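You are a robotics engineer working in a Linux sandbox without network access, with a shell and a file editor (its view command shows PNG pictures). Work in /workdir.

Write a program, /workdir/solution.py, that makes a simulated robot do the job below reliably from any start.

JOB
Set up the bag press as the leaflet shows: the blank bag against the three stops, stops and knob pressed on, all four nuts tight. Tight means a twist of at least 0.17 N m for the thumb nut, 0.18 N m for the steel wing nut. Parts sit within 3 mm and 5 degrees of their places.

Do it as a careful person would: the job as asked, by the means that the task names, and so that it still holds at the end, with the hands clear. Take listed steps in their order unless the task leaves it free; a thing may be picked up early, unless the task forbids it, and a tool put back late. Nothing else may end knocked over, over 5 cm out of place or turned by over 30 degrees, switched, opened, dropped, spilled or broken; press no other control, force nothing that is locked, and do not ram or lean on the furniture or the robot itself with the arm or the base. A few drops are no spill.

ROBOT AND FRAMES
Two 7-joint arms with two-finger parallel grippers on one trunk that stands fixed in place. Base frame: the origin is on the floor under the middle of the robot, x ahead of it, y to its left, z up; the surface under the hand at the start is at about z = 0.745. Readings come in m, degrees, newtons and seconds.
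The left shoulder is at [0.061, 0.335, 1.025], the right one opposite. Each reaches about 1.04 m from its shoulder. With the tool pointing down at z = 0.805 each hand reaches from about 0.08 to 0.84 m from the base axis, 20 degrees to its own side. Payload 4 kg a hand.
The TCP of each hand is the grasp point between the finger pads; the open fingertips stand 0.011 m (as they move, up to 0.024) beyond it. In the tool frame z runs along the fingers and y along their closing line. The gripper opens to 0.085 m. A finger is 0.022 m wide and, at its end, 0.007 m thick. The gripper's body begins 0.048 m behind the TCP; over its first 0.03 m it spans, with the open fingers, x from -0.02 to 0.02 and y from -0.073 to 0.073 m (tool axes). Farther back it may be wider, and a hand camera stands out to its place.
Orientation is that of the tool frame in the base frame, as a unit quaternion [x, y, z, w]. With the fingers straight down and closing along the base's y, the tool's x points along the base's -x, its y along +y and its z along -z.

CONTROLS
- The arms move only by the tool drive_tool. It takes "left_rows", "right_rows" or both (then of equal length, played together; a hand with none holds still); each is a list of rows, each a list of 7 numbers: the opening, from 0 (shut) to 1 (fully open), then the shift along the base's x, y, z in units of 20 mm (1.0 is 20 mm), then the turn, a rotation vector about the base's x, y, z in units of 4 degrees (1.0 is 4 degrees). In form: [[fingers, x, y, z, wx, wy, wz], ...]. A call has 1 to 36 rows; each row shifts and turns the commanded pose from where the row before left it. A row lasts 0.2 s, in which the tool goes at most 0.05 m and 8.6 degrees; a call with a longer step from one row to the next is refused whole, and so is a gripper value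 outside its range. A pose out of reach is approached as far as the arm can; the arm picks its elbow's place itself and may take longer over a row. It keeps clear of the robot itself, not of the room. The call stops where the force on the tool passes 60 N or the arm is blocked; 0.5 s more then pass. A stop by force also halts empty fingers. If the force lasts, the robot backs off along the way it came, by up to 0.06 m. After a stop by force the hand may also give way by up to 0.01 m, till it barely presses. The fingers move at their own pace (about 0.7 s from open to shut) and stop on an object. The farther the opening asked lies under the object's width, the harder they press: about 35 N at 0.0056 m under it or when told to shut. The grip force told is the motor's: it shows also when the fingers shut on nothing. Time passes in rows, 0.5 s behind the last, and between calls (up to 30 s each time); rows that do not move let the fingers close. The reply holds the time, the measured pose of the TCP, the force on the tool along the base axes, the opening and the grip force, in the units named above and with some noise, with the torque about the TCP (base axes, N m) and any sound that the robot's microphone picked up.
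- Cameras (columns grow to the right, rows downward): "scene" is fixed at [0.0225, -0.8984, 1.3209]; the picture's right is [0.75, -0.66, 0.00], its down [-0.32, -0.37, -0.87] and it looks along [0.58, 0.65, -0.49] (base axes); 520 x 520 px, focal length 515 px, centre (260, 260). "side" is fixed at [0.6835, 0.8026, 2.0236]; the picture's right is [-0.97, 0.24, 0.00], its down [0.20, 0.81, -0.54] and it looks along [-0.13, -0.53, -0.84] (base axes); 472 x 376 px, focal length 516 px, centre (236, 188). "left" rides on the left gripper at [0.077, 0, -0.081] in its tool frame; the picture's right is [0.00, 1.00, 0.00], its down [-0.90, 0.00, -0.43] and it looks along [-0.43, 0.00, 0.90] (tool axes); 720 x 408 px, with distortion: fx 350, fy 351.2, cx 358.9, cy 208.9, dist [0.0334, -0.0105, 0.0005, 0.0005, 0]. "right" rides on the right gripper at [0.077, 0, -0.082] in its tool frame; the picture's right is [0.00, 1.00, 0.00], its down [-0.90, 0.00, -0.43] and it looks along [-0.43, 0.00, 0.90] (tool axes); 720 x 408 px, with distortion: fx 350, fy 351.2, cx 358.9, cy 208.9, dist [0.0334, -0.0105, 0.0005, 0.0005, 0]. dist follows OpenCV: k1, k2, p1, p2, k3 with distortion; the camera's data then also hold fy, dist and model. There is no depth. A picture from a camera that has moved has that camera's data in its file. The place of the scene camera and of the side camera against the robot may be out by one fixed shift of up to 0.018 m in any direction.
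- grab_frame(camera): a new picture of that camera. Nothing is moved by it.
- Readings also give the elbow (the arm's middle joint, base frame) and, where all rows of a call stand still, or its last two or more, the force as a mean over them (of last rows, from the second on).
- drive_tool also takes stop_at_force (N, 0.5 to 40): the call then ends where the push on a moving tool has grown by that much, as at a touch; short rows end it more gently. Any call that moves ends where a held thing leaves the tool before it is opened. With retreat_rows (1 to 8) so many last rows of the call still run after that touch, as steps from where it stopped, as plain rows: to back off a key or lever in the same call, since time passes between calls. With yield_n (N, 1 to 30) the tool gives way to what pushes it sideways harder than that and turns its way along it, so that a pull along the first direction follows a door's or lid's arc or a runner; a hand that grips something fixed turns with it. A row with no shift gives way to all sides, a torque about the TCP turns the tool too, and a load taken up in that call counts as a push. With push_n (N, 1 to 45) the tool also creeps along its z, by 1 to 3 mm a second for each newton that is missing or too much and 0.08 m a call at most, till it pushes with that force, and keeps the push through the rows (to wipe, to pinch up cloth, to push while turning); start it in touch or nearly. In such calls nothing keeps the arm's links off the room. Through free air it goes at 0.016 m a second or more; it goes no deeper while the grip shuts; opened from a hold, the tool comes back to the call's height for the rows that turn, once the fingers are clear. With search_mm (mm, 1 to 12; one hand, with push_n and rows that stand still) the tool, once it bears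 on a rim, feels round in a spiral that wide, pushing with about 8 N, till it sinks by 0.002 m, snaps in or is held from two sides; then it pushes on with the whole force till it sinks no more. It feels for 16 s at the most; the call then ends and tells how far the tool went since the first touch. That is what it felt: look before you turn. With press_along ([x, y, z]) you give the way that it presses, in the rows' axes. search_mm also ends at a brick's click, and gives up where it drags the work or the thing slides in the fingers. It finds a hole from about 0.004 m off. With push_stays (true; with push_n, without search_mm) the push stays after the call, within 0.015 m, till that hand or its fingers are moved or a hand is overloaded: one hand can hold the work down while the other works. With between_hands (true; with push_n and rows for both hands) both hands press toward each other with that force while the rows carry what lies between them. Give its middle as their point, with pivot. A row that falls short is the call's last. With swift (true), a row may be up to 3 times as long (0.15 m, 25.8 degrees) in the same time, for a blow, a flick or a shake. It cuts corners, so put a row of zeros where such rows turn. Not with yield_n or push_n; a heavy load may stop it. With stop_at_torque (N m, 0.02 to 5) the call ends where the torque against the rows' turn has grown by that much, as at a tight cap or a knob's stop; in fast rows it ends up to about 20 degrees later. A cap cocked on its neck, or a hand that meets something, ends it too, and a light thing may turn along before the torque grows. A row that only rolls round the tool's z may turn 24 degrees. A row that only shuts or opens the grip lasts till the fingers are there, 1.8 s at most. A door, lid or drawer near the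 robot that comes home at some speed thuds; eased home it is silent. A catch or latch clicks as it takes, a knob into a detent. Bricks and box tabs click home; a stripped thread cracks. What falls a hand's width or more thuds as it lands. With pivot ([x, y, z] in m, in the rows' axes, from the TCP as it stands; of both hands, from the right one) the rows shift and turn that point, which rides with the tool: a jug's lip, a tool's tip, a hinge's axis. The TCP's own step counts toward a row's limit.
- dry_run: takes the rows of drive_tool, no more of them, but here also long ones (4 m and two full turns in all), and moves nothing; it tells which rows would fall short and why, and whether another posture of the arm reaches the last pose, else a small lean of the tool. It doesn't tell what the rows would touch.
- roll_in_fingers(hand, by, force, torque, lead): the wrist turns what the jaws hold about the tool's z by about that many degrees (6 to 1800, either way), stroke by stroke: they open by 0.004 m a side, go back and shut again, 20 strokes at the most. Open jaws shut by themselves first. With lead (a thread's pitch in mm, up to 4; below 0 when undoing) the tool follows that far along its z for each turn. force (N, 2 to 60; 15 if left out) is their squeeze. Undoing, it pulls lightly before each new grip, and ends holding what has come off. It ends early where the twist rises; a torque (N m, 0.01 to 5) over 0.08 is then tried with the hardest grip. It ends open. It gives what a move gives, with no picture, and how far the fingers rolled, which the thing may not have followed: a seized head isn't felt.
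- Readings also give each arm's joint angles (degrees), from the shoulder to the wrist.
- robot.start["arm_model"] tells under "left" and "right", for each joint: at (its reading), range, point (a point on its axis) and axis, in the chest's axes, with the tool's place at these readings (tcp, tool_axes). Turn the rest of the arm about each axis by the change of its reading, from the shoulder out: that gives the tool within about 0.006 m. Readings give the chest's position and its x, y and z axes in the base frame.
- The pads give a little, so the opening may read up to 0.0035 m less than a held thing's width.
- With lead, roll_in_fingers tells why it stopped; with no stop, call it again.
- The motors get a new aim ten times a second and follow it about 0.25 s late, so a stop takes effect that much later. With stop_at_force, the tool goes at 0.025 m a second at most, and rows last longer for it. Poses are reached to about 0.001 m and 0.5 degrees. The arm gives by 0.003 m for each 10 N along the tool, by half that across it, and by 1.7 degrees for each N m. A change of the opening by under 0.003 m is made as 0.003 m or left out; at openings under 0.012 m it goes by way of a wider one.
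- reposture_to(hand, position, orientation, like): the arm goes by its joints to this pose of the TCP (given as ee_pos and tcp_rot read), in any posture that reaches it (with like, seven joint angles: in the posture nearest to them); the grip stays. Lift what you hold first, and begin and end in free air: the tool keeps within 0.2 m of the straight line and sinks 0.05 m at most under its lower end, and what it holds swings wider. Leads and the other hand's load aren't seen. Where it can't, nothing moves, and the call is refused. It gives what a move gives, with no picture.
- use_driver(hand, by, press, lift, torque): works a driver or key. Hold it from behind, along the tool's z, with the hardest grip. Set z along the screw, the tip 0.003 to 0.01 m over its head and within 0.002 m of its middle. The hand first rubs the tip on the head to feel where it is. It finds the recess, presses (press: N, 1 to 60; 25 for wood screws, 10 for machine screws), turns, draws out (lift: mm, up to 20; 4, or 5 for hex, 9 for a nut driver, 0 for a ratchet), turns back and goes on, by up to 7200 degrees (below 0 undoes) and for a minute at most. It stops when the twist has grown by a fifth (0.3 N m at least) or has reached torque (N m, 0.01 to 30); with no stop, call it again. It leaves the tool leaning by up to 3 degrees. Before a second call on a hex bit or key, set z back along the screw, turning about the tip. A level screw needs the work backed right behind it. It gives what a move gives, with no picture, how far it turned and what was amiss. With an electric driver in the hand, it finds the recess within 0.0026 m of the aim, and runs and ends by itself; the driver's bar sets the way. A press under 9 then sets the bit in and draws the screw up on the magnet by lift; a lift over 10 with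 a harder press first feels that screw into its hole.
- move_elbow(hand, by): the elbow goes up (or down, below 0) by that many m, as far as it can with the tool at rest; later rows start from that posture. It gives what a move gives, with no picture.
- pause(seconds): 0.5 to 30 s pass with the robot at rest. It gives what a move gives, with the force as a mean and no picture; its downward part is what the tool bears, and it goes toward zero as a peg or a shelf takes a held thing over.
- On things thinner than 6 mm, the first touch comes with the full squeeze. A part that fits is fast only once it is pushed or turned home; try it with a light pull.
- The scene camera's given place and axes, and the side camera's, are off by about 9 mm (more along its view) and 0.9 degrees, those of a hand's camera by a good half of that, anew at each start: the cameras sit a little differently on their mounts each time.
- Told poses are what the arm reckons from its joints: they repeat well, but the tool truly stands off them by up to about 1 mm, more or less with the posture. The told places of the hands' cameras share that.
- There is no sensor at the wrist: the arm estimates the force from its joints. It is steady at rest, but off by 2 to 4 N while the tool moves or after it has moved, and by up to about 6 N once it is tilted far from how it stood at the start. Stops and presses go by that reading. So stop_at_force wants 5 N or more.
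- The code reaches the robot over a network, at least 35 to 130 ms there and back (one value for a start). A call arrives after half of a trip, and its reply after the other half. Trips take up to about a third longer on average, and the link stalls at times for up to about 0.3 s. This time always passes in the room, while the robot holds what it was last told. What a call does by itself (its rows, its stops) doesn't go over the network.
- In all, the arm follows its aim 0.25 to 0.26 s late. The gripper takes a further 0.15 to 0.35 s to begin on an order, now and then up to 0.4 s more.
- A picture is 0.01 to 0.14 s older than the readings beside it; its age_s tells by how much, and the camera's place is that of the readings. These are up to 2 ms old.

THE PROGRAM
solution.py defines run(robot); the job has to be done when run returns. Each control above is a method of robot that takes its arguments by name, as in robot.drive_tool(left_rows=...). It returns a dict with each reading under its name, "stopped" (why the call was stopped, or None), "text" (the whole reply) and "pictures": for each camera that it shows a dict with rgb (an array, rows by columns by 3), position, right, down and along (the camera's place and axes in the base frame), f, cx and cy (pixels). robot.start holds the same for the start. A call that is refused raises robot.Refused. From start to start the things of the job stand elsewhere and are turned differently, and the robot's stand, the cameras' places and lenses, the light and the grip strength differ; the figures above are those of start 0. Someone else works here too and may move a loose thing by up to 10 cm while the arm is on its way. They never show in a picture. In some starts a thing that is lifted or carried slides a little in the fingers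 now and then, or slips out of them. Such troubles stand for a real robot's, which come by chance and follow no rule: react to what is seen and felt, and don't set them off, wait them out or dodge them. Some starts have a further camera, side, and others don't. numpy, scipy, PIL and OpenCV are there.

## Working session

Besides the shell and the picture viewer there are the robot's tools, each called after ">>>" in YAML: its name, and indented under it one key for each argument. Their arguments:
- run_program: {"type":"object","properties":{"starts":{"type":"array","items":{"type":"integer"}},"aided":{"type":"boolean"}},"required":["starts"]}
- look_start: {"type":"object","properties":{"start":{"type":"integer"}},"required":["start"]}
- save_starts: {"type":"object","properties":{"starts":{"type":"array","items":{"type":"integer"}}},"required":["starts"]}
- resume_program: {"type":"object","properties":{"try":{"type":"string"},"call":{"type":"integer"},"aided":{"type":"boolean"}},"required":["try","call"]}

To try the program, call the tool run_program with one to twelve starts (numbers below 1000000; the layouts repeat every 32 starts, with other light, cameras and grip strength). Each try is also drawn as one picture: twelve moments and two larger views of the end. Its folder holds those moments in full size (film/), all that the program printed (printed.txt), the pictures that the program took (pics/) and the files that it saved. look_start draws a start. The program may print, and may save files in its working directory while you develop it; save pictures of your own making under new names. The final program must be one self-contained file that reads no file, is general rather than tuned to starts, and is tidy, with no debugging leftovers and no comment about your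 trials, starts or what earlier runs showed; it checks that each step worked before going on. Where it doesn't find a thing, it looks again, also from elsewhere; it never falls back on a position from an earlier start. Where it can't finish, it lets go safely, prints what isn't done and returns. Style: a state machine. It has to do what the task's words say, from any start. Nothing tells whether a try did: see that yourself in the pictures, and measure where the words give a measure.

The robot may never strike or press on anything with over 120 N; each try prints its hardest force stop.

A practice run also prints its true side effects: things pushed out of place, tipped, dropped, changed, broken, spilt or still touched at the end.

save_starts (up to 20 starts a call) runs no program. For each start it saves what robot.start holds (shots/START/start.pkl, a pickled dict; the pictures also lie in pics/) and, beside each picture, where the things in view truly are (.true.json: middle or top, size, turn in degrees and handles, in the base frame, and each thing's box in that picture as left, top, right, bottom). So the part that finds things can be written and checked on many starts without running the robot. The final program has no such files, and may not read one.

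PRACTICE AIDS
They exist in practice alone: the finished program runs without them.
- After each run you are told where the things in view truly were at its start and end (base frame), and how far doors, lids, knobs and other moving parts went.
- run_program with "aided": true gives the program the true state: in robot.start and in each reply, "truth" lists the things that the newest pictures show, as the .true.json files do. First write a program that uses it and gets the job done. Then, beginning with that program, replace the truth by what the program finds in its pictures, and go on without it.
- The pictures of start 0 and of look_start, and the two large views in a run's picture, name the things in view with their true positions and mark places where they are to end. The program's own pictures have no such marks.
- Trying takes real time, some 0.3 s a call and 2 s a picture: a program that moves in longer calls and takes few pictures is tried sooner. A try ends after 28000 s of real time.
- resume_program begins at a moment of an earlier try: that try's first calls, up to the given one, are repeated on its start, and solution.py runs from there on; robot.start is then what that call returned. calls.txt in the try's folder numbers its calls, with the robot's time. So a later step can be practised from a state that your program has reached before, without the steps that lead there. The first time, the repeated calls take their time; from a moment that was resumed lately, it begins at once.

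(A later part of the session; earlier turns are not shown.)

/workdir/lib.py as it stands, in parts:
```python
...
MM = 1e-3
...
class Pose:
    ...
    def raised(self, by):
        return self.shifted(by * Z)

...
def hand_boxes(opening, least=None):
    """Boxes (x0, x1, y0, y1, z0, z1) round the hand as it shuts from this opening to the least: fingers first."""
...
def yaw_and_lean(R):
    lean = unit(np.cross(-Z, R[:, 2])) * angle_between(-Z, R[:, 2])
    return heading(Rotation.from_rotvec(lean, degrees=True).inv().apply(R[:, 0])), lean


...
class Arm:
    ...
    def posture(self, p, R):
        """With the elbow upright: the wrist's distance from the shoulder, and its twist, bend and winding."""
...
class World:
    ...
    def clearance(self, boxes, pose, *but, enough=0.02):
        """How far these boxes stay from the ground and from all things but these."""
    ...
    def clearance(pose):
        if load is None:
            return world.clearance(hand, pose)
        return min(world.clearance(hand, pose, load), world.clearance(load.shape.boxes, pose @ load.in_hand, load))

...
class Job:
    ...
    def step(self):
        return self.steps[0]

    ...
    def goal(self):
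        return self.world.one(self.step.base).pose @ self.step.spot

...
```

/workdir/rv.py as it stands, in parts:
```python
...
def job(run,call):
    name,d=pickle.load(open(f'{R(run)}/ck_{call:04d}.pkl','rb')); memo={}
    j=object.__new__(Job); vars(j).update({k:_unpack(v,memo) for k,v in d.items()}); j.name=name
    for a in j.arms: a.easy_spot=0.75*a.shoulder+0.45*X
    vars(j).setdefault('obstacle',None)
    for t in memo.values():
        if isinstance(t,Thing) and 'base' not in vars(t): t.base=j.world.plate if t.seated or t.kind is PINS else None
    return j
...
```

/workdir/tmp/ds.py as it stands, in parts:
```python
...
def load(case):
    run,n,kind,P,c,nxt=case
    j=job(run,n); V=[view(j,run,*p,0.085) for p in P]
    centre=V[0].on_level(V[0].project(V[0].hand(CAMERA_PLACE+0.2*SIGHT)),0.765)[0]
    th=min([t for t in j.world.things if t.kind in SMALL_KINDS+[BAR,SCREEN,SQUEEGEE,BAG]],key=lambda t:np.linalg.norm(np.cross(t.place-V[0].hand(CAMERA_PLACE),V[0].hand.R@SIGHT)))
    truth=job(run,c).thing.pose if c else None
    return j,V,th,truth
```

```bash
cd /workdir && cat rv.py lg.py conf.sh exp/devwrap.py mon.py
```

```text
"""reload a dev run: job at a checkpoint, views at calls"""
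import sys,os,glob,json,pickle,re
import lib; from lib import *
from dev import montage
_KINDS={k.name:k for k in list(vars(lib).values()) if isinstance(k,Kind)}
_CLS={c.__name__:c for c in (Pose,Thing,World,Arm,Step,Transfer)}
def _unpack(o,memo):
    if isinstance(o,tuple) and o and isinstance(o[0],str) and o[0]=='@kind': return _KINDS[o[1]]
    if isinstance(o,dict) and '@cls' in o:
        if id(o) not in memo:
            x=memo[id(o)]=object.__new__(_CLS[o['@cls']]); vars(x).update({k:_unpack(v,memo) for k,v in o.items() if k!='@cls'})
            if isinstance(x,Thing): x.shape=x.kind.shape
        return memo[id(o)]
    if isinstance(o,(list,tuple)): return type(o)(_unpack(v,memo) for v in o)
    return o
def R(run): return run if '/' in run else '/workdir/runs/'+run
def job(run,call):
    name,d=pickle.load(open(f'{R(run)}/ck_{call:04d}.pkl','rb')); memo={}
    j=object.__new__(Job); vars(j).update({k:_unpack(v,memo) for k,v in d.items()}); j.name=name
    for a in j.arms: a.easy_spot=0.75*a.shoulder+0.45*X
    vars(j).setdefault('obstacle',None)
    for t in memo.values():
        if isinstance(t,Thing) and 'base' not in vars(t): t.base=j.world.plate if t.seated or t.kind is PINS else None
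    return j
def cks(run): return [int(f[-8:-4]) for f in sorted(glob.glob(R(run)+'/ck_*.pkl'))]
import functools
@functools.cache
def _map(run):
    calls=[int(l.split()[0]) for l in open(R(run)+'/calls.txt') if 'grab_frame' in l]
    fs=sorted(glob.glob(R(run)+'/pics/*.png'),key=lambda f:int(os.path.basename(f).split('_')[0]))
    fs=[f for f in fs if not os.path.basename(f).startswith('000_')]
    return dict(zip(calls[len(calls)-len(fs):],fs))
def pics(run,lo=0,hi=10**6):
    return [(n,f[:-4].split('_')[-1]) for n,f in _map(run).items() if lo<n<=hi and f[:-4].split('_')[-1] in('left','right')]
def picture(run,n,cam):
    f=_map(run)[n][:-4]; p=json.load(open(f+'.json')); p['rgb']=cv2.imread(f+'.png')[:,:,::-1].copy(); return p
def view(j,run,n,cam,opening=None):
    a=[a for a in j.arms if a.side==cam][0]; return a.view(picture(run,n,cam),opening)
def states(run):
    out=[]
    for l in open(R(run)+'/log.txt'):
        m=re.match(r'(\w+) (.*?) ?#(\d+) t(\d+) v(\d+)',l)
        if m: out.append((m[1],m[2],int(m[3])))
    return out
def draw(view,pairs,s=400,pad=12,gain=1.0,dots=True):
    uv=view.project(pairs[0][1](pairs[0][0].corners)); lo=np.maximum(uv.min(0)-pad,0).astype(int); hi=np.minimum(uv.max(0)+pad,view.size).astype(int)
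    if (hi<=lo+2).any(): return np.zeros((10,10,3),np.uint8)
    if s>20: s=s/max(hi-lo)
    im=cv2.resize(cv2.convertScaleAbs(view.rgb[lo[1]:hi[1],lo[0]:hi[0],::-1],alpha=gain),None,fx=s,fy=s,interpolation=cv2.INTER_CUBIC)
    for (sh,po),c in zip(pairs*dots,[(255,0,255),(0,255,255),(0,0,255)]*9):
        for p in shown_edges(view,sh,po)[2]: cv2.circle(im,tuple(np.round(((p-lo+0.5)*s-0.5)*8).astype(int)),8,c,-1,cv2.LINE_AA,3)
    return im
def save(ims,cols,scale=1): montage(ims,cols,'/workdir/tmp/a.png',scale)
np.set_printoptions(precision=2,suppress=True,linewidth=200)
def tune(build,th,insts,passes=3,fixed=(),rng=(1.2,0.6,0.3)):
    """insts: (views,pose,slack,axes)"""
    th=dict(th)
    for it in range(passes):
        sh=build(**th)
        insts=[(V,fit(V,sh,p,sl,(6,4,3,2,2) if it==0 else (3,2,2),ax),sl,ax) for V,p,sl,ax in insts]
        for k in th:
            if k in fixed: continue
            ds=np.linspace(-1,1,7)*rng[min(it,len(rng)-1)]; sc=[]
            for d in ds:
                s=build(**{**th,k:th[k]+d}); sc.append(sum(edge_score(V,s,p) for V,p,_,_ in insts))
            th[k]=round(th[k]+ds[np.argmax(sc)],2)
        print({k:float(v) for k,v in th.items()},round(max(sc)/len(insts),3))
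    return build(**th),insts
def instances(runs,kindname,which=('carry','inspect','check')):
    out=[]
    for run in runs:
        S=states(run); C=cks(run)
        for i,(st,kind,n) in enumerate(S[:-1]):
            if kind!=kindname or st not in which or n>3000: continue
            if st=='carry':
                j=job(run,n); v=view(j,run,*pics(run,n)[0]); out.append(([v],v.hand@j.thing.in_hand,(1.5,.3,1.5,.3,1,.3),v.hand.R))
            elif st=='check':
                j=job(run,n); V=[view(j,run,*p,0.085) for p in pics(run,n,S[i+1][2])]
                if V: out.append((j.world.dress(V,j.thing),j.thing.pose,(3,3,2,.5,.5,3),np.eye(3)))
            elif S[i+1][0]=='plan':
                c=[x for x in S[i:i+4] if x[0]=='carry']
                if c:
                    j=job(run,c[0][2]); V=[view(j,run,*p,0.085) for p in pics(run,n,S[i+1][2])]
                    out.append((j.world.dress(V,j.thing),j.thing.pose,(3,3,2,.5,.5,3),np.eye(3)))
    return out
import re,sys,glob
# lg.py RUNGLOB [from-regex [nlines]]
f=glob.glob(f'/workdir/runs/{sys.argv[1]}*/log.txt')[0]; L=open(f).read().split('\n')
if len(sys.argv)>2:
    i=next(i for i,l in enumerate(L) if re.search(sys.argv[2],l)); L=L[i:i+int(sys.argv[3]) if len(sys.argv)>3 else None]
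def short(m):
    v=float(m[0]); return m[0]
for l in L:
    if 'move_elbow' in l or l.startswith(('choose','fasten')): continue
    l=re.sub(r'-0(?=[ \])])','0',l)
    if not re.match(r'\s+(transfer|inspect|hunch|plate \[0)',l): l=re.sub(r'(\d\.\d\d)\d+',r'\1',l)
    print(l.strip()[:200] if l.startswith(' ') else '>'+l)
#!/bin/bash
# conf.sh RUN CALL 'extra json' [hook]
printf '{"resume":["/workdir/runs/%s/ck_%04d.pkl"],%s}' $1 $2 "$3" > /workdir/tmp/conf.json; cd /workdir; ls runs/$1/ck_$(printf %04d $2).pkl; python3 build.py dev $4
import pickle,os,sys,json,time,io,traceback
_log=open('log.txt','w'); _S={'n':0,'t':0.0,'pic':0,'t0':time.time()}
def _f(x):
    if isinstance(x,np.ndarray): return '['+' '.join(_f(float(v)) for v in x.ravel())+']'
    if isinstance(x,(float,np.floating)): return f'{x:.1f}' if abs(x)>=2 else f'{x:.3f}'.rstrip('0').rstrip('.') or '0'
    if isinstance(x,(tuple,list)): return '('+' '.join(_f(v) for v in x)+')'
    return str(x).replace('\n',' / ').replace('; the commanded pose is now the measured one','').replace('it sank and bears again, or is held from two sides','sank')
def log(*a): _log.write('   '+' '.join(_f(x) for x in a)+'\n'); _log.flush()
def log_miss(arm):
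    if distance(arm.aim,arm.pose)>3.5*MM:
        t=arm.reply['text']; log('MISS',(arm.pose.p-arm.aim.p)/MM,rotation_vector(arm.pose.R@arm.aim.R.T),arm.force,t[t.index('chest axes'):].partition('\n')[2][:300])
def log_world(w):
    for t in w.things: log('  ',t.kind.name,w.plate.pose.inv(t.place)/MM,t.pose.yaw,t.pose.tilt,t.rating)
    log('plate',w.plate.pose.p,w.plate.pose.yaw,'hunches',[(r,k[0].tone,w.plate.pose.inv(p)[:2]/MM) for r,k,p in w.hunches])
def log_transfer(t):
    a,b=t.start@t.take,t.goal@t.hold
    log('transfer',t.arm.side,'final' if t.final else 'ROUGH' if t.rough else 'STAGE',t.cost,'w',t.width/MM,'pick',a.p,*yaw_and_lean(a.R),'put',b.p,*yaw_and_lean(b.R))
def show(tag,view,*pairs):
    uv=view.project(pairs[0][1](pairs[0][0].corners)); lo=np.maximum(uv.min(0)-40,0).astype(int); hi=np.minimum(uv.max(0)+40,view.size).astype(int)
    if (hi<=lo+2).any(): lo,hi=np.zeros(2,int),view.size
    s=400/max(hi-lo); im=cv2.resize(np.ascontiguousarray(view.rgb[lo[1]:hi[1],lo[0]:hi[0],::-1]),None,fx=s,fy=s,interpolation=cv2.INTER_CUBIC)
    for sh,po in pairs:
        for p in shown_edges(view,sh,po)[2]: cv2.circle(im,tuple(np.round(((p-lo+0.5)*s-0.5)*8).astype(int)),8,(255,0,255),-1,cv2.LINE_AA,3)
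    _S['pic']+=1; cv2.imwrite(f"v{_S['pic']:03d}_{tag}.jpg",im); log('pic',_S['pic'])if 0 else None
def snap(tag,arm):
    for cam in ('scene',arm.side):
        _S['pic']+=1; cv2.imwrite(f"v{_S['pic']:03d}_{tag}_{cam}.jpg",arm.robot.grab_frame(camera=cam)['pictures'][cam]['rgb'][:,:,::-1])
class _Counting:
    def __init__(s,r): s._r=r; s.start=r.start; s.Refused=r.Refused
    def __getattr__(s,name):
        def call(**kw):
            try: reply=getattr(s._r,name)(**kw)
            except s.Refused as e: log('REFUSED',name,str(e)[:300]); raise
            _S['n']+=1; _S['t']=reply.get('t',_S['t']); text=reply.get('text') or ''
            if name in('move_elbow','reposture_to'): log(name,kw.get('by'))
            if not reply.get('stopped') and ('measured one' in text or 'push_n' in kw): log('TEXT',[l for l in text.split('\n') if not l.startswith(('left','right','chest','t:'))])
            if 'heard' in text: log('HEARD',text[text.index('heard'):].split('\n')[0])
            if reply.get('stopped') and not ({'stop_at_force','push_n','stop_at_torque'}&set(kw) and 'limit' not in reply['stopped'] and 'left' not in reply['stopped'][30:]): log('STOPPED',reply['stopped'][:250])
            return reply
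        return call
_KINDS={k.name:k for k in list(globals().values()) if isinstance(k,Kind)}
_CLS={c.__name__:c for c in (Pose,Thing,World,Arm,Step,Transfer)}
def _pack(o,memo):
    if isinstance(o,Kind): return ('@kind',o.name)
    if isinstance(o,(Shape,_Counting)): return None
    if type(o).__name__ in _CLS:
        if id(o) not in memo: memo[id(o)]={'@cls':type(o).__name__}; memo[id(o)].update({k:_pack(v,memo) for k,v in vars(o).items() if k not in('reply','pins')})
        return memo[id(o)]
    if isinstance(o,(list,tuple)): return type(o)(_pack(v,memo) for v in o)
    return o
def _unpack(o,memo):
    if isinstance(o,tuple) and o and isinstance(o[0],str) and o[0]=='@kind': return _KINDS[o[1]]
    if isinstance(o,dict) and '@cls' in o:
        if id(o) not in memo:
            x=memo[id(o)]=object.__new__(_CLS[o['@cls']]); vars(x).update({k:_unpack(v,memo) for k,v in o.items() if k!='@cls'})
            if isinstance(x,Thing): x.shape=x.kind.shape
        return memo[id(o)]
    if isinstance(o,(list,tuple)): return type(o)(_unpack(v,memo) for v in o)
    return o
def _wrap(name,f):
    def state(self):
        if name in('choose','fasten','carry','seat','check','align_bag'):
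            memo={}; pickle.dump((name,{k:_pack(v,memo) for k,v in vars(self).items()}),open(f"ck_{_S['n']:04d}.pkl",'wb'))
        _log.write(f"{name} {self.steps[0].kind.name if self.steps else ''} #{_S['n']} t{_S['t']:.0f} v{_S['pic']+1} {self.arm.side if self.arm else ''}\n"); _log.flush()
        if name=='choose' and len(self.steps)<=CONF.get('until',-1): return None
        if time.time()-_S['t0']>CONF.get('real',3600): log('OUT OF TIME'); return None
        try: return f(self)
        except Trouble as e:
            log('TROUBLE',e); _S['troubles']=_S.get('troubles',0)+1
            if _S['troubles']>=CONF.get('troubles',99): return None
            raise
    return state
for _n in 'find_plate survey choose follow_hunch search search_nearby inspect plan sight_bar grasp carry set_down seat lay_bag fasten press screw_thumb_nut screw_wing_nut align_bag nudge_bag check track_plate recover give_up finish'.split():
    setattr(Job,_n,_wrap(_n,getattr(Job,_n)))
CONF=json.load(open('/workdir/tmp/conf.json')); HOOK=None
def run(robot):
    r=_Counting(robot); t0=time.time()
    if robot.start['t']>1 and CONF.get('resume'):
        found=[]
        for ck in CONF['resume']:
            name,d=pickle.load(open(ck,'rb'))
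            found.append((sum(np.linalg.norm(a['pose']['p']-np.array(robot.start[a['side']+'_ee_pos'])) for a in d['arms']) if 'left_ee_pos' in robot.start else 0,ck,name,d))
        _,ck,name,d=min(found,key=lambda f:f[0]); memo={}
        job=object.__new__(Job); vars(job).update({k:_unpack(v,memo) for k,v in d.items()}); job.robot=r; _S['n']=int(ck[-8:-4]); log('resumed',ck)
        for a in job.arms: a.robot=r; a.reply=robot.start
        if 'left_ee_pos' not in robot.start:
            rep=r.pause(seconds=.5)
            for a in job.arms: a.read(rep)
        fresh=leaflet_steps(); fresh=fresh[len(fresh)-len(job.steps):]
        job.steps=fresh if not CONF.get('keep_steps') else job.steps
        first=getattr(job,CONF.get('state') or name)
    else: job=Job(r); first=job.find_plate
    if CONF.get('only'): job.steps=[s for s in job.steps if s.kind.name in CONF['only']]
    try:
        if HOOK: first=HOOK(job) or first
        if first!='end': job.run(first)
    except Exception: log(traceback.format_exc()); raise
    finally: print('left',len(job.steps),'t',round(_S['t']),'real',round(time.time()-t0),'calls',_S['n'])
import sys,glob,cv2
from dev import montage
fs=[f for a in sys.argv[3:] for f in sorted(glob.glob(a))]
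montage([cv2.imread(f) for f in fs],int(sys.argv[1]),'/workdir/tmp/a.png',float(sys.argv[2]))
print([f.split('/')[-1] for f in fs])
```

```bash
cd /workdir && for r in 032_start160 032_start162 032_start171; do echo == $r; grep -n -E "^(plan|grasp|carry|set_down|inspect) wing nut" -A4 runs/$r/log.txt | grep -v -E "^--|choose|recover" | cut -c1-220 | head -60; done
```

```text
== 032_start160
463:inspect wing nut #662 t1484 v94 right
464-   move_elbow 0.035
465-   inspect wing nut ([-0.177 0.56 -0.289] [0.517 -0.368 0.754] 90.2 0 1.23)
466:plan wing nut #667 t1492 v95 right
467-   transfer right final 1.257 w 15.0 pick [0.517 -0.364 0.783] -89.8 [-10.0 -0.041 0] put [0.693 0.023 0.833] 0.104 [0.018 -10.0 0]
468:grasp wing nut #667 t1492 v95 right
469-   pregrasp [-0.125 0.122 0] [0 0 -0.547] (102.3 141.0) 0.711
470-   gripped 0.015 0.015 [0.11 -0.359 -0.144]
471:carry wing nut #673 t1502 v96 right
472-   held ([0.499 0.009 0] [0 0.004 0]) ([0.583 0.005 -0.059] [-0 0.511 0.001]) (0.63 0.646)
473-   base [0.315 -0.15 0] 0.99
474-seat wing nut #675 t1506 v98 right
475-   seat [0.146 0.689 12.1] [0.105 -0.217 0.02] [-0.5 -0.1 -0.1] stopped in row 8 (right hand): the force on the to
517:inspect wing nut #753 t1713 v99 right
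518-   inspect wing nut ([-0.25 0.334 0.075] [0.562 -0.505 0.759] -38.9 121.7 1.032)
519:plan wing nut #757 t1721 v100 right
520-   transfer right ROUGH 2.4 w 32.9 pick [0.552 -0.512 0.771] -90.0 [-0 -0 0] put [0.495 -0.264 0.78] -90.0 [-0 -0 0]
521:grasp wing nut #757 t1721 v100 right
522-   pregrasp [0.096 0.105 -0] [-0 0 -0.18] (90.7 139.9) 0.635
523-   gripped 0.014 0.033 [-0.563 0.612 2.7]
524:carry wing nut #763 t1733 v101 right
525:set_down wing nut #765 t1736 v101 right
526-   set down [0.519 0.102 -0.108] None
528:inspect wing nut #769 t1741 v101 right
529-   inspect wing nut False
530-   TROUBLE it is not where it was seen
561:inspect wing nut #782 t1767 v102 right
562-   inspect wing nut False
563-   TROUBLE it is not where it was seen
596:inspect wing nut #798 t1797 v103 right
597-   inspect wing nut ([-0.449 -0.467 0.029] [0.471 -0.286 0.761] 97.4 90.0 0.869)
598:plan wing nut #802 t1804 v104 right
599-   transfer right STAGE 3.3 w 38.1 pick [0.492 -0.283 0.777] 7.4 [-3.8 29.8 0] put [0.501 -0.298 0.778] 97.4 [52.6 6.8 -0]
600:grasp wing nut #802 t1804 v104 right
601-   pregrasp [0.252 -0.174 -0] [0 -0 -0.352] (113.7 167.6) 0.667
602-   gripped 0.038 0.038 [0.695 -0.097 2.4]
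603:carry wing nut #808 t1818 v105 right
604-   move_elbow 0.087
605-   held ([0.147 -0.008 -0] [0 -0.002 -0]) ([0.698 -0.008 -0.707] [0.001 0.072 -0.001]) (0.665 0.667)
606:set_down wing nut #811 t1825 v106 right
607-   set down [0.169 0.019 0.301] None
609:inspect wing nut #815 t1831 v106 right
610-   inspect wing nut ([-0.516 -1.906 -1.182] [0.499 -0.286 0.754] 25.6 0 1.104)
611:plan wing nut #819 t1837 v107 right
612-   transfer right final 0.626 w 15.0 pick [0.499 -0.286 0.784] 25.6 [-0 0 0] put [0.698 -0.088 0.833] -0.098 [-0 -0 0]
613:grasp wing nut #819 t1837 v107 right
614-   pregrasp [0.155 0.22 0] [0 -0 -0.453] (92.9 124.1) 0.731
615-   gripped 0.015 0.015 [0.131 0.249 -0.09]
616:carry wing nut #825 t1846 v108 right
617-   move_elbow 0.018
618-   held ([1.153 0.005 0] [0 0.002 0]) ([0.944 0.003 0.403] [0.001 0.445 0.001]) (0.55 0.567)
619-   base [-1.531 1.081 0] 0.968
620-seat wing nut #828 t1851 v110 right
== 032_start162
556:inspect wing nut #714 t1640 v100 right
557-   inspect wing nut ([-0.011 0.705 -0.341] [0.517 -0.417 0.754] 89.9 0 1.151)
558:plan wing nut #718 t1646 v101 right
559-   transfer right final 0.766 w 15.0 pick [0.517 -0.416 0.784] -90.1 [-5.0 0.006 0] put [0.696 -0.024 0.833] -0.024 [-0.002 -5.0 0]
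560:grasp wing nut #718 t1646 v101 right
561-   pregrasp [0.308 -0.041 0] [-0 0 0.078] (88.4 126.4) 0.683
562-   gripped 0.015 0.015 [0.133 0.645 0.107]
563:carry wing nut #724 t1656 v102 right
564-   held ([1.125 0.006 0] [0 -0 0]) ([0.54 0.025 0.897] [0 0.194 0]) (0.551 0.554)
565-   base [0.3 0.3 0] 0.96
566-seat wing nut #726 t1660 v104 right
567-   seat [1.249 -0.354 6.7] [0.234 -0.158 -0.081] [0.2 0.2 1.6] stopped in row 10 (right hand): the force on the t
598:inspect wing nut #796 t1843 v105 right
599-   inspect wing nut ([0.018 0.114 -0.389] [0.517 -0.491 0.754] 90.1 0 1.105)
600:plan wing nut #800 t1850 v106 right
601-   transfer right final 0.626 w 15.0 pick [0.517 -0.491 0.784] -89.9 [-0 -0 0] put [0.698 -0.134 0.833] -0.024 [-0 -0 0]
602:grasp wing nut #800 t1850 v106 right
603-   pregrasp [0.191 -0.111 0] [0 -0 -0.058] (82.9 122.8) 0.659
604-   gripped 0.015 0.015 [-0.623 0.331 -0.09]
605:carry wing nut #806 t1861 v107 right
606-   move_elbow 0.017
607-   held ([1.014 0.002 0] [-0 0.002 -0]) ([1.431 0.003 -0.458] [-0 0.325 -0.001]) (0.553 0.554)
608-   base [-0.615 0.3 0] 0.954
609-seat wing nut #809 t1867 v109 right
== 032_start171
510:inspect wing nut #775 t1913 v98 right
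511-   move_elbow 0.035
512-   inspect wing nut ([-0.028 0.14 0.228] [0.566 -0.418 0.754] 89.8 0 1.205)
513:plan wing nut #780 t1922 v99 right
514-   transfer right final 1.851 w 15.0 pick [0.566 -0.414 0.783] -90.2 [-10.0 0.032 0] put [0.745 -0.026 0.833] -0.321 [-0.056 -10.0 0]
515:grasp wing nut #780 t1922 v99 right
516-   pregrasp [-0.159 0.181 0] [0 0 -0.116] (104.1 149.5) 0.683
517-   gripped 0.015 0.015 [-0.229 0.208 -0.51]
518:carry wing nut #786 t1932 v100 right
519-   held ([1.207 -0 0] [-0 0.001 0]) ([0.127 0.014 1.806] [-0.001 0.287 0.001]) (0.601 0.602)
520-   base [-0.765 0 0] 0.993
521-seat wing nut #788 t1936 v102 right
522-   seat [1.099 -0.25 6.8] [0.143 -0.328 -0.012] [0 -0.9 1.7] stopped in row 10 (right hand): the force on the t
558:inspect wing nut #863 t2125 v103 right
559-   inspect wing nut ([0.35 -2.5 0.544] [0.573 -0.54 0.762] -95.5 95.2 0.925)
560:plan wing nut #867 t2137 v104 right
561-   transfer right STAGE 6.1 w 36.4 pick [0.553 -0.537 0.778] 174.5 [-1.901 -19.9 0] put [0.607 -0.473 0.778] 84.5 [60.9 -5.8 0]
562:grasp wing nut #867 t2137 v104 right
563-   pregrasp [-0.227 -0.04 -0] [-0 0 0.852] (79.7 161.6) 0.484
564-   gripped 0.028 0.036 [0.875 2.4 2.0]
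565-   TROUBLE the fingers did not shut on it
569:inspect wing nut #874 t2152 v105 right
570-   MISS [0.162 3.2 -1.855] [-0.115 0.344 -0.115] [-0.8 -2.4 1.3] 
571-   inspect wing nut ([1.668 -3.7 0.007] [0.575 -0.542 0.762] 90.9 94.3 0.877)
572:plan wing nut #878 t2156 v106 right
573-   transfer right STAGE 5.3 w 35.8 pick [0.555 -0.542 0.778] -179.1 [0.247 -15.0 0] put [0.607 -0.449 0.778] -89.1 [-65.3 -1.077 0]
574:grasp wing nut #878 t2156 v106 right
575-   pregrasp [-0.36 -0.417 -0] [-0 -0 0.628] (77.4 151.3) 0.501
576-   gripped 0.028 0.036 [1.126 -1.672 1.949]
577-   TROUBLE the fingers did not shut on it
586:inspect wing nut #891 t2188 v107 right
587-   move_elbow 0.061
588-   inspect wing nut ([0.446 -0.395 0.037] [0.575 -0.543 0.762] -90.4 91.4 0.866)
589:plan wing nut #897 t2204 v108 right
590-   transfer right STAGE 4.9 w 36.3 pick [0.556 -0.542 0.778] 179.6 [-0.101 -15.0 0] put [0.607 -0.45 0.779] -90.4 [-62.4 0.42 0]
591:grasp wing nut #897 t2204 v108 right
592-   pregrasp [-0.673 0.081 -0] [-0 -0 0.397] (88.5 161.6) 0.538
593-   gripped 0.029 0.036 [1.293 -1.126 1.744]
594-   TROUBLE the fingers did not shut on it
597:inspect wing nut #904 t2221 v109 right
598-   MISS [-0.752 -0.443 -3.4] [-0.458 -0 0.229] [0.7 -0.9 0.4] 
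599-   inspect wing nut False
600-   TROUBLE it is not where it was seen
630:inspect wing nut #917 t2251 v110 right
631-   move_elbow 0.041
632-   inspect wing nut ([0.035 0.178 0.271] [0.576 -0.542 0.762] -90.6 90.6 0.868)
633:plan wing nut #922 t2261 v111 right
634-   transfer right STAGE 4.8 w 36.3 pick [0.556 -0.542 0.778] 179.4 [-0.159 -15.0 0] put [0.607 -0.451 0.779] -90.6 [-61.6 0.652 0]
635:grasp wing nut #922 t2261 v111 right
636-   pregrasp [-0.864 -0.041 -0] [-0 -0 0.455] (92.0 161.6) 0.559
637-   gripped 0.028 0.036 [1.069 -0.624 1.714]
638-   TROUBLE the fingers did not shut on it
647:inspect wing nut #936 t2293 v112 right
648-   move_elbow 0.064
649-   inspect wing nut ([0.393 -0.07 -0.053] [0.576 -0.542 0.762] 91.8 94.9 0.871)
650:plan wing nut #942 t2310 v113 right
651-   transfer right STAGE 5.4 w 35.7 pick [0.557 -0.542 0.778] -178.2 [0.466 -15.0 0] put [0.606 -0.449 0.778] -88.2 [-65.9 -2.0 0]
652:grasp wing nut #942 t2310 v113 right
653-   pregrasp [-0.679 -0.343 -0] [-0 -0 0.596] (78.1 151.3) 0.506
654-   gripped 0.028 0.036 [0.624 -0.826 1.769]
```

```bash
cd /workdir && ./py mon.py 4 0.8 'runs/032_start163/v09[5-9]*' 'runs/032_start163/v10[0-4]*' 'runs/032_start171/v10[3-6]*' 'runs/032_start160/v10[1-5]*'
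```

```text
['v095_inspect.jpg', 'v096_inspect.jpg', 'v097_pregrasp.jpg', 'v098_inspect.jpg', 'v099_pregrasp.jpg', 'v100_inspect.jpg', 'v101_pregrasp.jpg', 'v102_inspect.jpg', 'v103_pregrasp.jpg', 'v104_inspect.jpg', 'v103_inspect.jpg', 'v104_pregrasp.jpg', 'v105_inspect.jpg', 'v106_pregrasp.jpg', 'v101_inspect.jpg', 'v102_inspect.jpg', 'v103_inspect.jpg', 'v104_pregrasp.jpg', 'v105_held.jpg']
```

View /workdir/tmp/a.png

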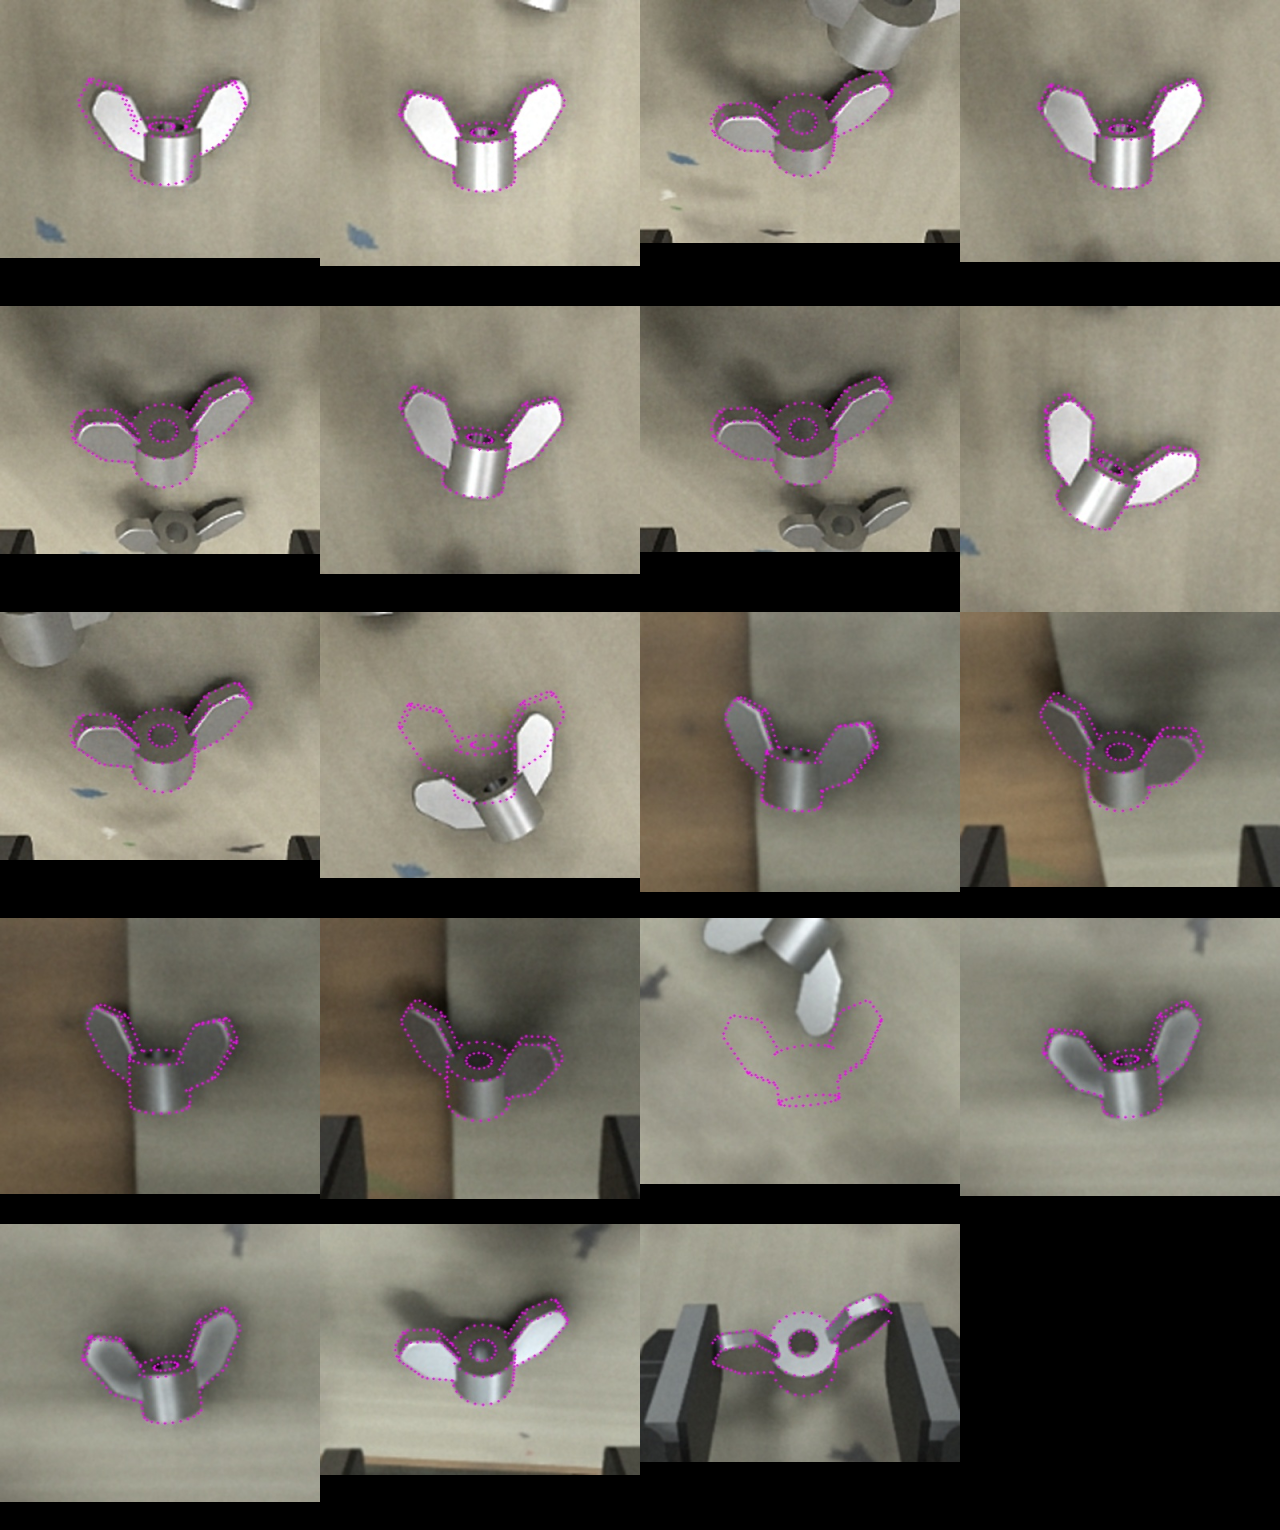

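```bash
cd /workdir && python3 lg.py 032_start162 'seat keeper #326' 16; echo; python3 lg.py 032_start175 'carry stop #5' 22; echo; python3 lg.py 032_start160 'inspect squeegee' 70
```

```text
>seat keeper #326 t664 v60 right
go failed False None [0.05 0.00 -0.00]
reposture_to None
go failed False None [0.3 0.37 -0.26]
reposture_to None
go failed False None [0.29 0.37 -0.26]
reposture_to None
TROUBLE the arm found no way
>recover keeper #332 t676 v60 right
>set_down keeper #333 t677 v60 right
set down [-0.73 -0.75 -0.42] None
>inspect keeper #337 t688 v60 right
inspect keeper ([-0.4 -0.094 0.384] [0.642 -0.533 0.754] 35.5 0 1.223)
>plan keeper #341 t695 v61 right
transfer right final 3.5 w 24.0 pick [0.64 -0.531 0.782] -54.5 [8.1 5.8 0] put [0.72 0.039 0.821] 179.9 [-0.011 -10.0 0]

>carry stop #51 t134 v3 right
held ([-0.79 0 0] [0 0.00 0]) ([-2.2 0.00 1.72] [0 6.9 0]) (0.56 0.71)
base [1.53 0.6 0] 0.99
>seat stop #53 t139 v5 right
go failed False None [0.04 0.02 -0.00]
reposture_to None
go failed False None [0.23 0.44 -0.29]
reposture_to None
go failed False None [0.23 0.44 -0.29]
reposture_to None
TROUBLE the arm found no way
>recover stop #59 t149 v5 right
>set_down stop #60 t151 v5 right
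set down [0.32 -0.51 -1.07] None
>inspect stop #64 t160 v5 right
inspect stop ([0.472 0.991 0.051] [0.486 -0.279 0.754] -5.4 0 1.1)
>plan stop #68 t165 v6 right
transfer right final 0.944 w 18.0 pick [0.484 -0.276 0.783] -50.4 [-7.7 -6.4 0] put [0.644 0.104 0.801] -0.177 [-0.031 -10.0 0]
>grasp stop #68 t165 v6 right
pregrasp [-1.02 -0.14 0] [0 0 0.00] (7.7 77.3) 0.09
TROUBLE it has been moved

>inspect squeegee #925 t2065 v116 right
inspect squeegee ([2.2 -3.2 -5.4] [0.71 -0.509 0.757] 33.1 89.3 1.027)
>plan squeegee #929 t2071 v117 right
transfer right STAGE 7.8 w 65.6 pick [0.699 -0.555 0.767] 33.3 [20.7 -32.9 0] put [0.517 0.25 0.844] -179.2 [-0.972 -55.0 0]
>grasp squeegee #929 t2071 v117 right
pregrasp [-0.73 -0.27 -0.00] [0 0 -0.25] (126.3 185.3) 0.67
gripped 0.06 0.06 [-0.04 0.29 0.21]
>carry squeegee #936 t2084 v118 right
held ([0.72 0.01 0] [-0.00 0.00 0.00]) ([2.3 0.09 0.84] [-0.01 -0.65 0.01]) (0.36 0.50)
>set_down squeegee #939 t2099 v119 right
set down [0.26 0.47 2.1] None
>inspect squeegee #943 t2104 v119 right
inspect squeegee ([-4.6 1.359 -7.3] [0.525 0.219 0.805] -174.4 90.0 0.879)
>plan squeegee #948 t2116 v120 left
transfer left final 7.6 w 17.2 pick [0.526 0.289 0.81] -90.8 [-70.0 0.623 0] put [0.458 -0.035 0.842] -90.1 [20.0 -0.034 0]
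>grasp squeegee #948 t2116 v120 left
go failed False None [0.00 0.08 -0.08]
reposture_to None
go failed False None [0.10 -0.04 -0.26]
reposture_to None
go failed False None [0.10 -0.04 -0.27]
reposture_to None
TROUBLE the arm found no way
>recover squeegee #954 t2128 v120 left
>inspect squeegee #954 t2128 v120 left
inspect squeegee ([-0.073 0.072 -0.168] [0.525 0.219 0.804] -170.0 89.9 0.863)
>plan squeegee #958 t2132 v121 left
transfer left final 7.9 w 17.2 pick [0.526 0.284 0.85] 89.1 [-69.9 0.573 0] put [0.458 0.016 0.837] -90.1 [-20.0 0.034 0]
>grasp squeegee #958 t2132 v121 left
pregrasp [0.90 -0.36 0] [0 0.00 -0.12] (40.2 65.9) 0.58
gripped 0.01 0.01 [-0.37 0.72 -0.63]
>carry squeegee #964 t2149 v122 left
held ([0.06 0.00 0] [0 -0.00 0]) ([1.90 -0.02 -5.0] [-0.00 1.35 -0.01]) (0.31 0.68)
base [0.01 0.70 0.00] 0.65
>seat squeegee #966 t2156 v124 left
seat [0.14 1.03 0.55] [-0.31 -0.05 0.15] [-0.3 4.2 2.2] stopped in row 14 (left hand): the force on the to
>check squeegee #971 t2165 v124 left
in place [0.81 -0.80 3.3] [-1.14 -0.26 1.71] 0.35 0.74
TROUBLE it does not sit at its place
>recover squeegee #975 t2169 v125 left
>track_plate squeegee #975 t2169 v125 left
plate [-0.81 0.52 0] 0.01 (0.87)
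>inspect squeegee #979 t2178 v125 left
in place [1.71 -0.69 4.0] [-0.03 -0.80 1.03] 0.29 0.74
inspect squeegee ([-0.192 -4.3 0.532] [0.458 -0.041 0.778] 89.9 11.0 0.856)
>plan squeegee #983 t2182 v127 left
transfer left final 0.148 w 17.2 pick [0.458 -0.027 0.848] -90.1 [-11.0 -0.171 0] put [0.457 -0.028 0.843] -90.0 [0 0 0]
>grasp squeegee #983 t2182 v127 left
pregrasp [0.14 -0.24 0] [0 0 0.02] (64.5 165.9) 0.38
gripped 0.01 0.01 [-0.01 0.10 -0.00]
>carry squeegee #989 t2195 v128 left
held ([0.03 0.00 0] [0 0.00 0]) ([9.1 -0.02 -2.4] [-0.01 2.3 -0.00]) (0.17 0.30)
base [0.30 -0.19 0.00] 0.64
>seat squeegee #991 t2197 v130 left
seat [0.60 -0.08 18.8] [-0.23 0.42 -0.34] [1.1 3.1 -2.0] stopped in row 7 (left hand): the force on the too
seat [0.10 7.4 5.0] [-3.7 0.16 0.13] [0.3 3.9 0.1] stopped in row 2 (left hand): it sank and bears ag
TEXT (the left tool went since the first touch: [-0.00, -0.00, -0.00])
seat [0.40 7.0 4.1] [-3.7 -0.30 -0.36] [1.9 1.8 7.9]
TEXT (the left tool went since the first touch: [0.00, 0.00, -0.00])
seat [0.40 9.3 3.2] [-3.6 -0.14 -0.19] [0.9 2.0 5.9]
TROUBLE it does not go down
>recover squeegee #997 t2240 v130 left
MISS [-2.7 1.8 -4.8] [-0.08 0.40 -0.00] [0.8 3.1 -3.3]
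```

```bash
cd /workdir && for d in runs/02[2-9]* runs/03*; do [ -f $d/log.txt ] && echo "$(basename $d) grasps $(grep -c '^   gripped' $d/log.txt) slips $(grep -c 'slipped out' $d/log.txt) moved $(grep -c -E 'has been moved|not where it was seen' $d/log.txt)"; done | awk '$3>0' | column -c 200; grep -h -B3 'slipped out' runs/0[23]*/log.txt | grep -E "STOPPED|^(grasp|carry|seat|set_down)" | cut -c1-120
```

```text
carry keeper #291 t560 v7 left
   STOPPED stopped in row 4 (left hand): the held thing left the tool
carry stop #47 t115 v3 right
   STOPPED stopped in row 15 (right hand): the held thing left the tool
   STOPPED stopped in row 10 (right hand): the held thing left the tool
   STOPPED stopped in row 4 (right hand): the held thing left the tool
   STOPPED stopped in row 4 (right hand): the held thing left the tool
   STOPPED stopped in row 4 (right hand): the held thing left the tool
carry jaw #258 t492 v48 right
   STOPPED stopped in row 13 (right hand): the held thing left the tool
carry jaw #269 t508 v50 right
   STOPPED stopped in row 9 (right hand): the held thing left the tool
carry hinge block #91 t189 v15 right
   STOPPED stopped in row 6 (right hand): the held thing left the tool
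   STOPPED stopped in row 4 (right hand): the held thing left the tool
carry hinge block #133 t262 v18 right
   STOPPED stopped in row 26 (right hand): the held thing left the tool
   STOPPED stopped in row 4 (left hand): the held thing left the tool
carry thumb nut #309 t651 v58 left
   STOPPED stopped in row 18 (left hand): the held thing left the tool
   STOPPED stopped in row 4 (left hand): the held thing left the toolbash: column: command not found
```

```bash
cd /workdir && for d in runs/02[2-9]* runs/03*; do [ -f $d/log.txt ] && echo "$(basename $d) $(grep -c '^   gripped' $d/log.txt) $(grep -c 'slipped out' $d/log.txt)"; done | awk '$2>0{printf "%s:%s/%s  ",$1,$3,$2}'; echo; cat > tmp/t1.py <<'E'
from rv import *
import lib
for run,call in (('032_start162',326),('032_start175',53)):
    j=job(run,call); arm=j.arm; w=j.world; load=j.thing
    for a in j.arms: a.missed=[]
    tool=j.target@load.in_hand.inv; goal=tool.raised(j.step.entry+0.01)
    hand=hand_boxes(max(arm.opening,arm.asked_opening),min(arm.opening,arm.asked_opening))
    print(run,'aim',arm.aim.p,yaw_and_lean(arm.aim.R),'goal',goal.p,yaw_and_lean(goal.R))
    for name,p in (('start',arm.aim),('goal',goal)):
        print(name,w.clearance(hand,p,load)/MM,w.clearance(load.shape.boxes,p@load.in_hand,load)/MM,arm.posture(p.p,p.R))
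E
./py tmp/t1.py
```

```text
023_start74:0/2  024_start74:0/3  026_start74:0/1  027_start100:0/15  027_start101:1/3  027_start106:0/6  027_start108:0/13  027_start113:1/15  027_start96:0/7  029_start128:0/27  029_start129:0/22  029_start132:0/10  029_start133:2/10  029_start149:0/10  029_start151:0/3  030_start128:0/12  030_start129:0/13  030_start130:3/11  030_start132:0/1  030_start133:2/16  030_start142:0/16  030_start149:0/13  030_start151:1/13  031_start132:0/7  031_start142:0/4  031_start161:0/4  031_start180:0/5  032_start160:0/29  032_start162:0/24  032_start163:3/25  032_start171:0/28  032_start175:0/9  
032_start162 aim [0.67 0.04 0.86] (0.08438054925513679, array([-0.11, -9.94,  0.  ])) goal [0.72 0.04 0.85] (-0.06710954287245305, array([-0.01, -7.51,  0.  ]))
start 20.0 20.0 (array(0.68), np.float64(-6.03279084691402), np.float64(68.45513225683885), np.float64(-35.61016447285934))
goal 13.354230741144612 9.80000000000001 (array(0.73), np.float64(-3.8901755298850187), np.float64(94.01069640971636), np.float64(-30.701007814284335))
032_start175 aim [0.6  0.08 0.83] (29.69877189873955, array([ 2.57, -4.49,  0.  ])) goal [0.65 0.11 0.82] (29.82283666308259, array([-0.94,  1.64,  0.  ]))
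start 20.0 17.876554359230063 (array(0.66), np.float64(-0.7907790972188309), np.float64(64.82712183891486), np.float64(-8.345995671685413))
goal 16.560390253199426 9.800000000000018 (array(0.75), np.float64(0.22905915148078893), np.float64(99.99567289495857), np.float64(-6.902725568732667))
```

```bash
cd /workdir && ls tmp/world_* | tr '\n' ' '; cat tmp/q4.py | head -40; cat tmp/w1.py; python3 - <<'E'
import json,glob
for n in range(32):
    T={}
    for f in glob.glob(f'/workdir/shots/{n}/pics/*.true.json'):
        d=json.load(open(f))
        if n==0 and not T: print(str(d)[:600])
        T[f]=d
E
```

```text
tmp/world_64.pkl tmp/world_68.pkl tmp/world_74.pkl tmp/world_79.pkl tmp/world_85.pkl tmp/world_87.pkl tmp/world_94.pkl tmp/world_95.pkl from rv import *
import time,lib
lib.log=lambda *a:None
def lt(t):
    if not t: print(None); return
    a,b=t.start@t.take,t.goal@t.hold
    print(t.arm.side,'final' if t.final else 'ROUGH' if t.rough else 'STAGE',round(t.cost,1),'w',round(t.width/MM,1),'pick',a.p*1000,*yaw_and_lean(a.R),'put',b.p*1000,*yaw_and_lean(b.R),'tilt',t.goal.tilt)
if __name__=='__main__':
  run='029_start132'
  j=job(run,38); V=j.world.dress([view(j,run,*p,0.085) for p in pics(run,4,38)],*j.world.things); t=time.time()
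  print(j.world.plate_near(V,j.world.plate.pose).pose.p*1000,time.time()-t)
  j=job(run,82); V=[view(j,run,*p,0.085) for p in pics(run,82,86)]; t=time.time(); j.world.track_plate(V); print(j.world.plate.pose.p*1000,time.time()-t)
  j=job('029_start151',105); o=j.world.nearest_obstacle(j.thing); print(o.kind.name); arms={a:0 for a in j.arms}
  lt(plan_rough_transfer(j.world,arms,o)); j.world.forget(o); t=time.time(); lt(j.next_transfer(arms)); print(time.time()-t)
  for n in j.world.all(WING_NUT): t=time.time(); print(n.pose.R[2]); lt(plan_righting(j.world,arms,n)); print(time.time()-t)
  for run,c in (('029_start128',38),('029_start129',38),('029_start132',38),('029_start133',38),('029_start149',38)):
    j=job(run,cks(run)[0]); arms={a:0 for a in j.arms}
    for n in j.world.all(WING_NUT):
        if abs(n.pose.R[2,1])>.6: print(run,n.pose.R[2],n.place); lt(plan_righting(j.world,arms,n) or plan_rough_transfer(j.world,arms,n))
from tv import *
import time,sys
for run in RUNS:
    if len(sys.argv)>1 and not any('start'+a+'/' in run for a in sys.argv[1:]): continue
    n,V,T,P=tour(run); A=V['left']+V['right']; t=time.time()
    w=World(); w.spot_plate(V['left'][:2]+V['right'][:2]); ok=w.spot_fixtures(A)
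    w.spot_loose_things(A,LOOSE_KINDS)
    pickle.dump([(x.kind.name,x.pose.p,x.pose.R,x.rating) for x in [w.plate,w.mat]+w.things],open(f'tmp/world_{n}.pkl','wb'))
    NAMES={'screen rest':REST,'hinge block':BLOCK,'hinge keeper':KEEPER,'clamp jaw':JAW,'register stop':STOP,'thumb nut':THUMB_NUT,'flat paper bag':BAG,'small printing screen':SCREEN,'hinge bar':BAR,'small squeegee':SQUEEGEE}
    out=[]
    for q in T:
        k=NAMES.get(q['name'])
        if not k: continue
        m=min(w.all(k),key=lambda x:np.linalg.norm(x.place-q['centre']),default=None)
        if m is None: out.append('NO '+k.name); continue
        e=np.linalg.norm(m.place-q['centre'])*1e3; dy=wrap(m.pose.yaw-q['yaw'],360/len(k.same)) if len(k.same)<3 else 0
        if e>4.5 or abs(dy)>4 or m.rating<.75: out.append(f'{k.name} e{e:.0f} dy{dy:.0f} r{m.rating:.2f} t{m.pose.tilt:.0f}/{q["tilt"]}')
    print(n,round(time.time()-t),ok,len(w.all(*SMALL_KINDS)),len(w.all(HOLDER)),out,[(round(float(r),2),k[0].tone,np.round(P.inv(p)[:2]*1e3).astype(int).tolist()) for r,k,p in sorted(w.hunches,key=lambda h:-h[0])[:3]],flush=True)
{'time_s': 0.0, 'things': [{'name': 'screen rest', 'centre': [0.611, -0.254, 0.765], 'size': [0.032, 0.033, 0.022], 'yaw': 60.0, 'tilt': 0, 'foot_top_z': [0.754, 0.776], 'box': [173, 117, 186, 131]}, {'name': 'screen rest', 'centre': [0.49, -0.466, 0.765], 'size': [0.032, 0.033, 0.022], 'yaw': -176.0, 'tilt': 0, 'foot_top_z': [0.754, 0.776], 'box': [197, 67, 209, 77]}, {'name': 'hinge block', 'centre': [0.827, -0.33, 0.764], 'size': [0.024, 0.056, 0.021], 'yaw': 106.0, 'tilt': 0, 'foot_top_z': [0.754, 0.775], 'box': [105, 111, 118, 122]}, {'name': 'hinge block', 'centre': [0.693, -0.301, 0.764
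```

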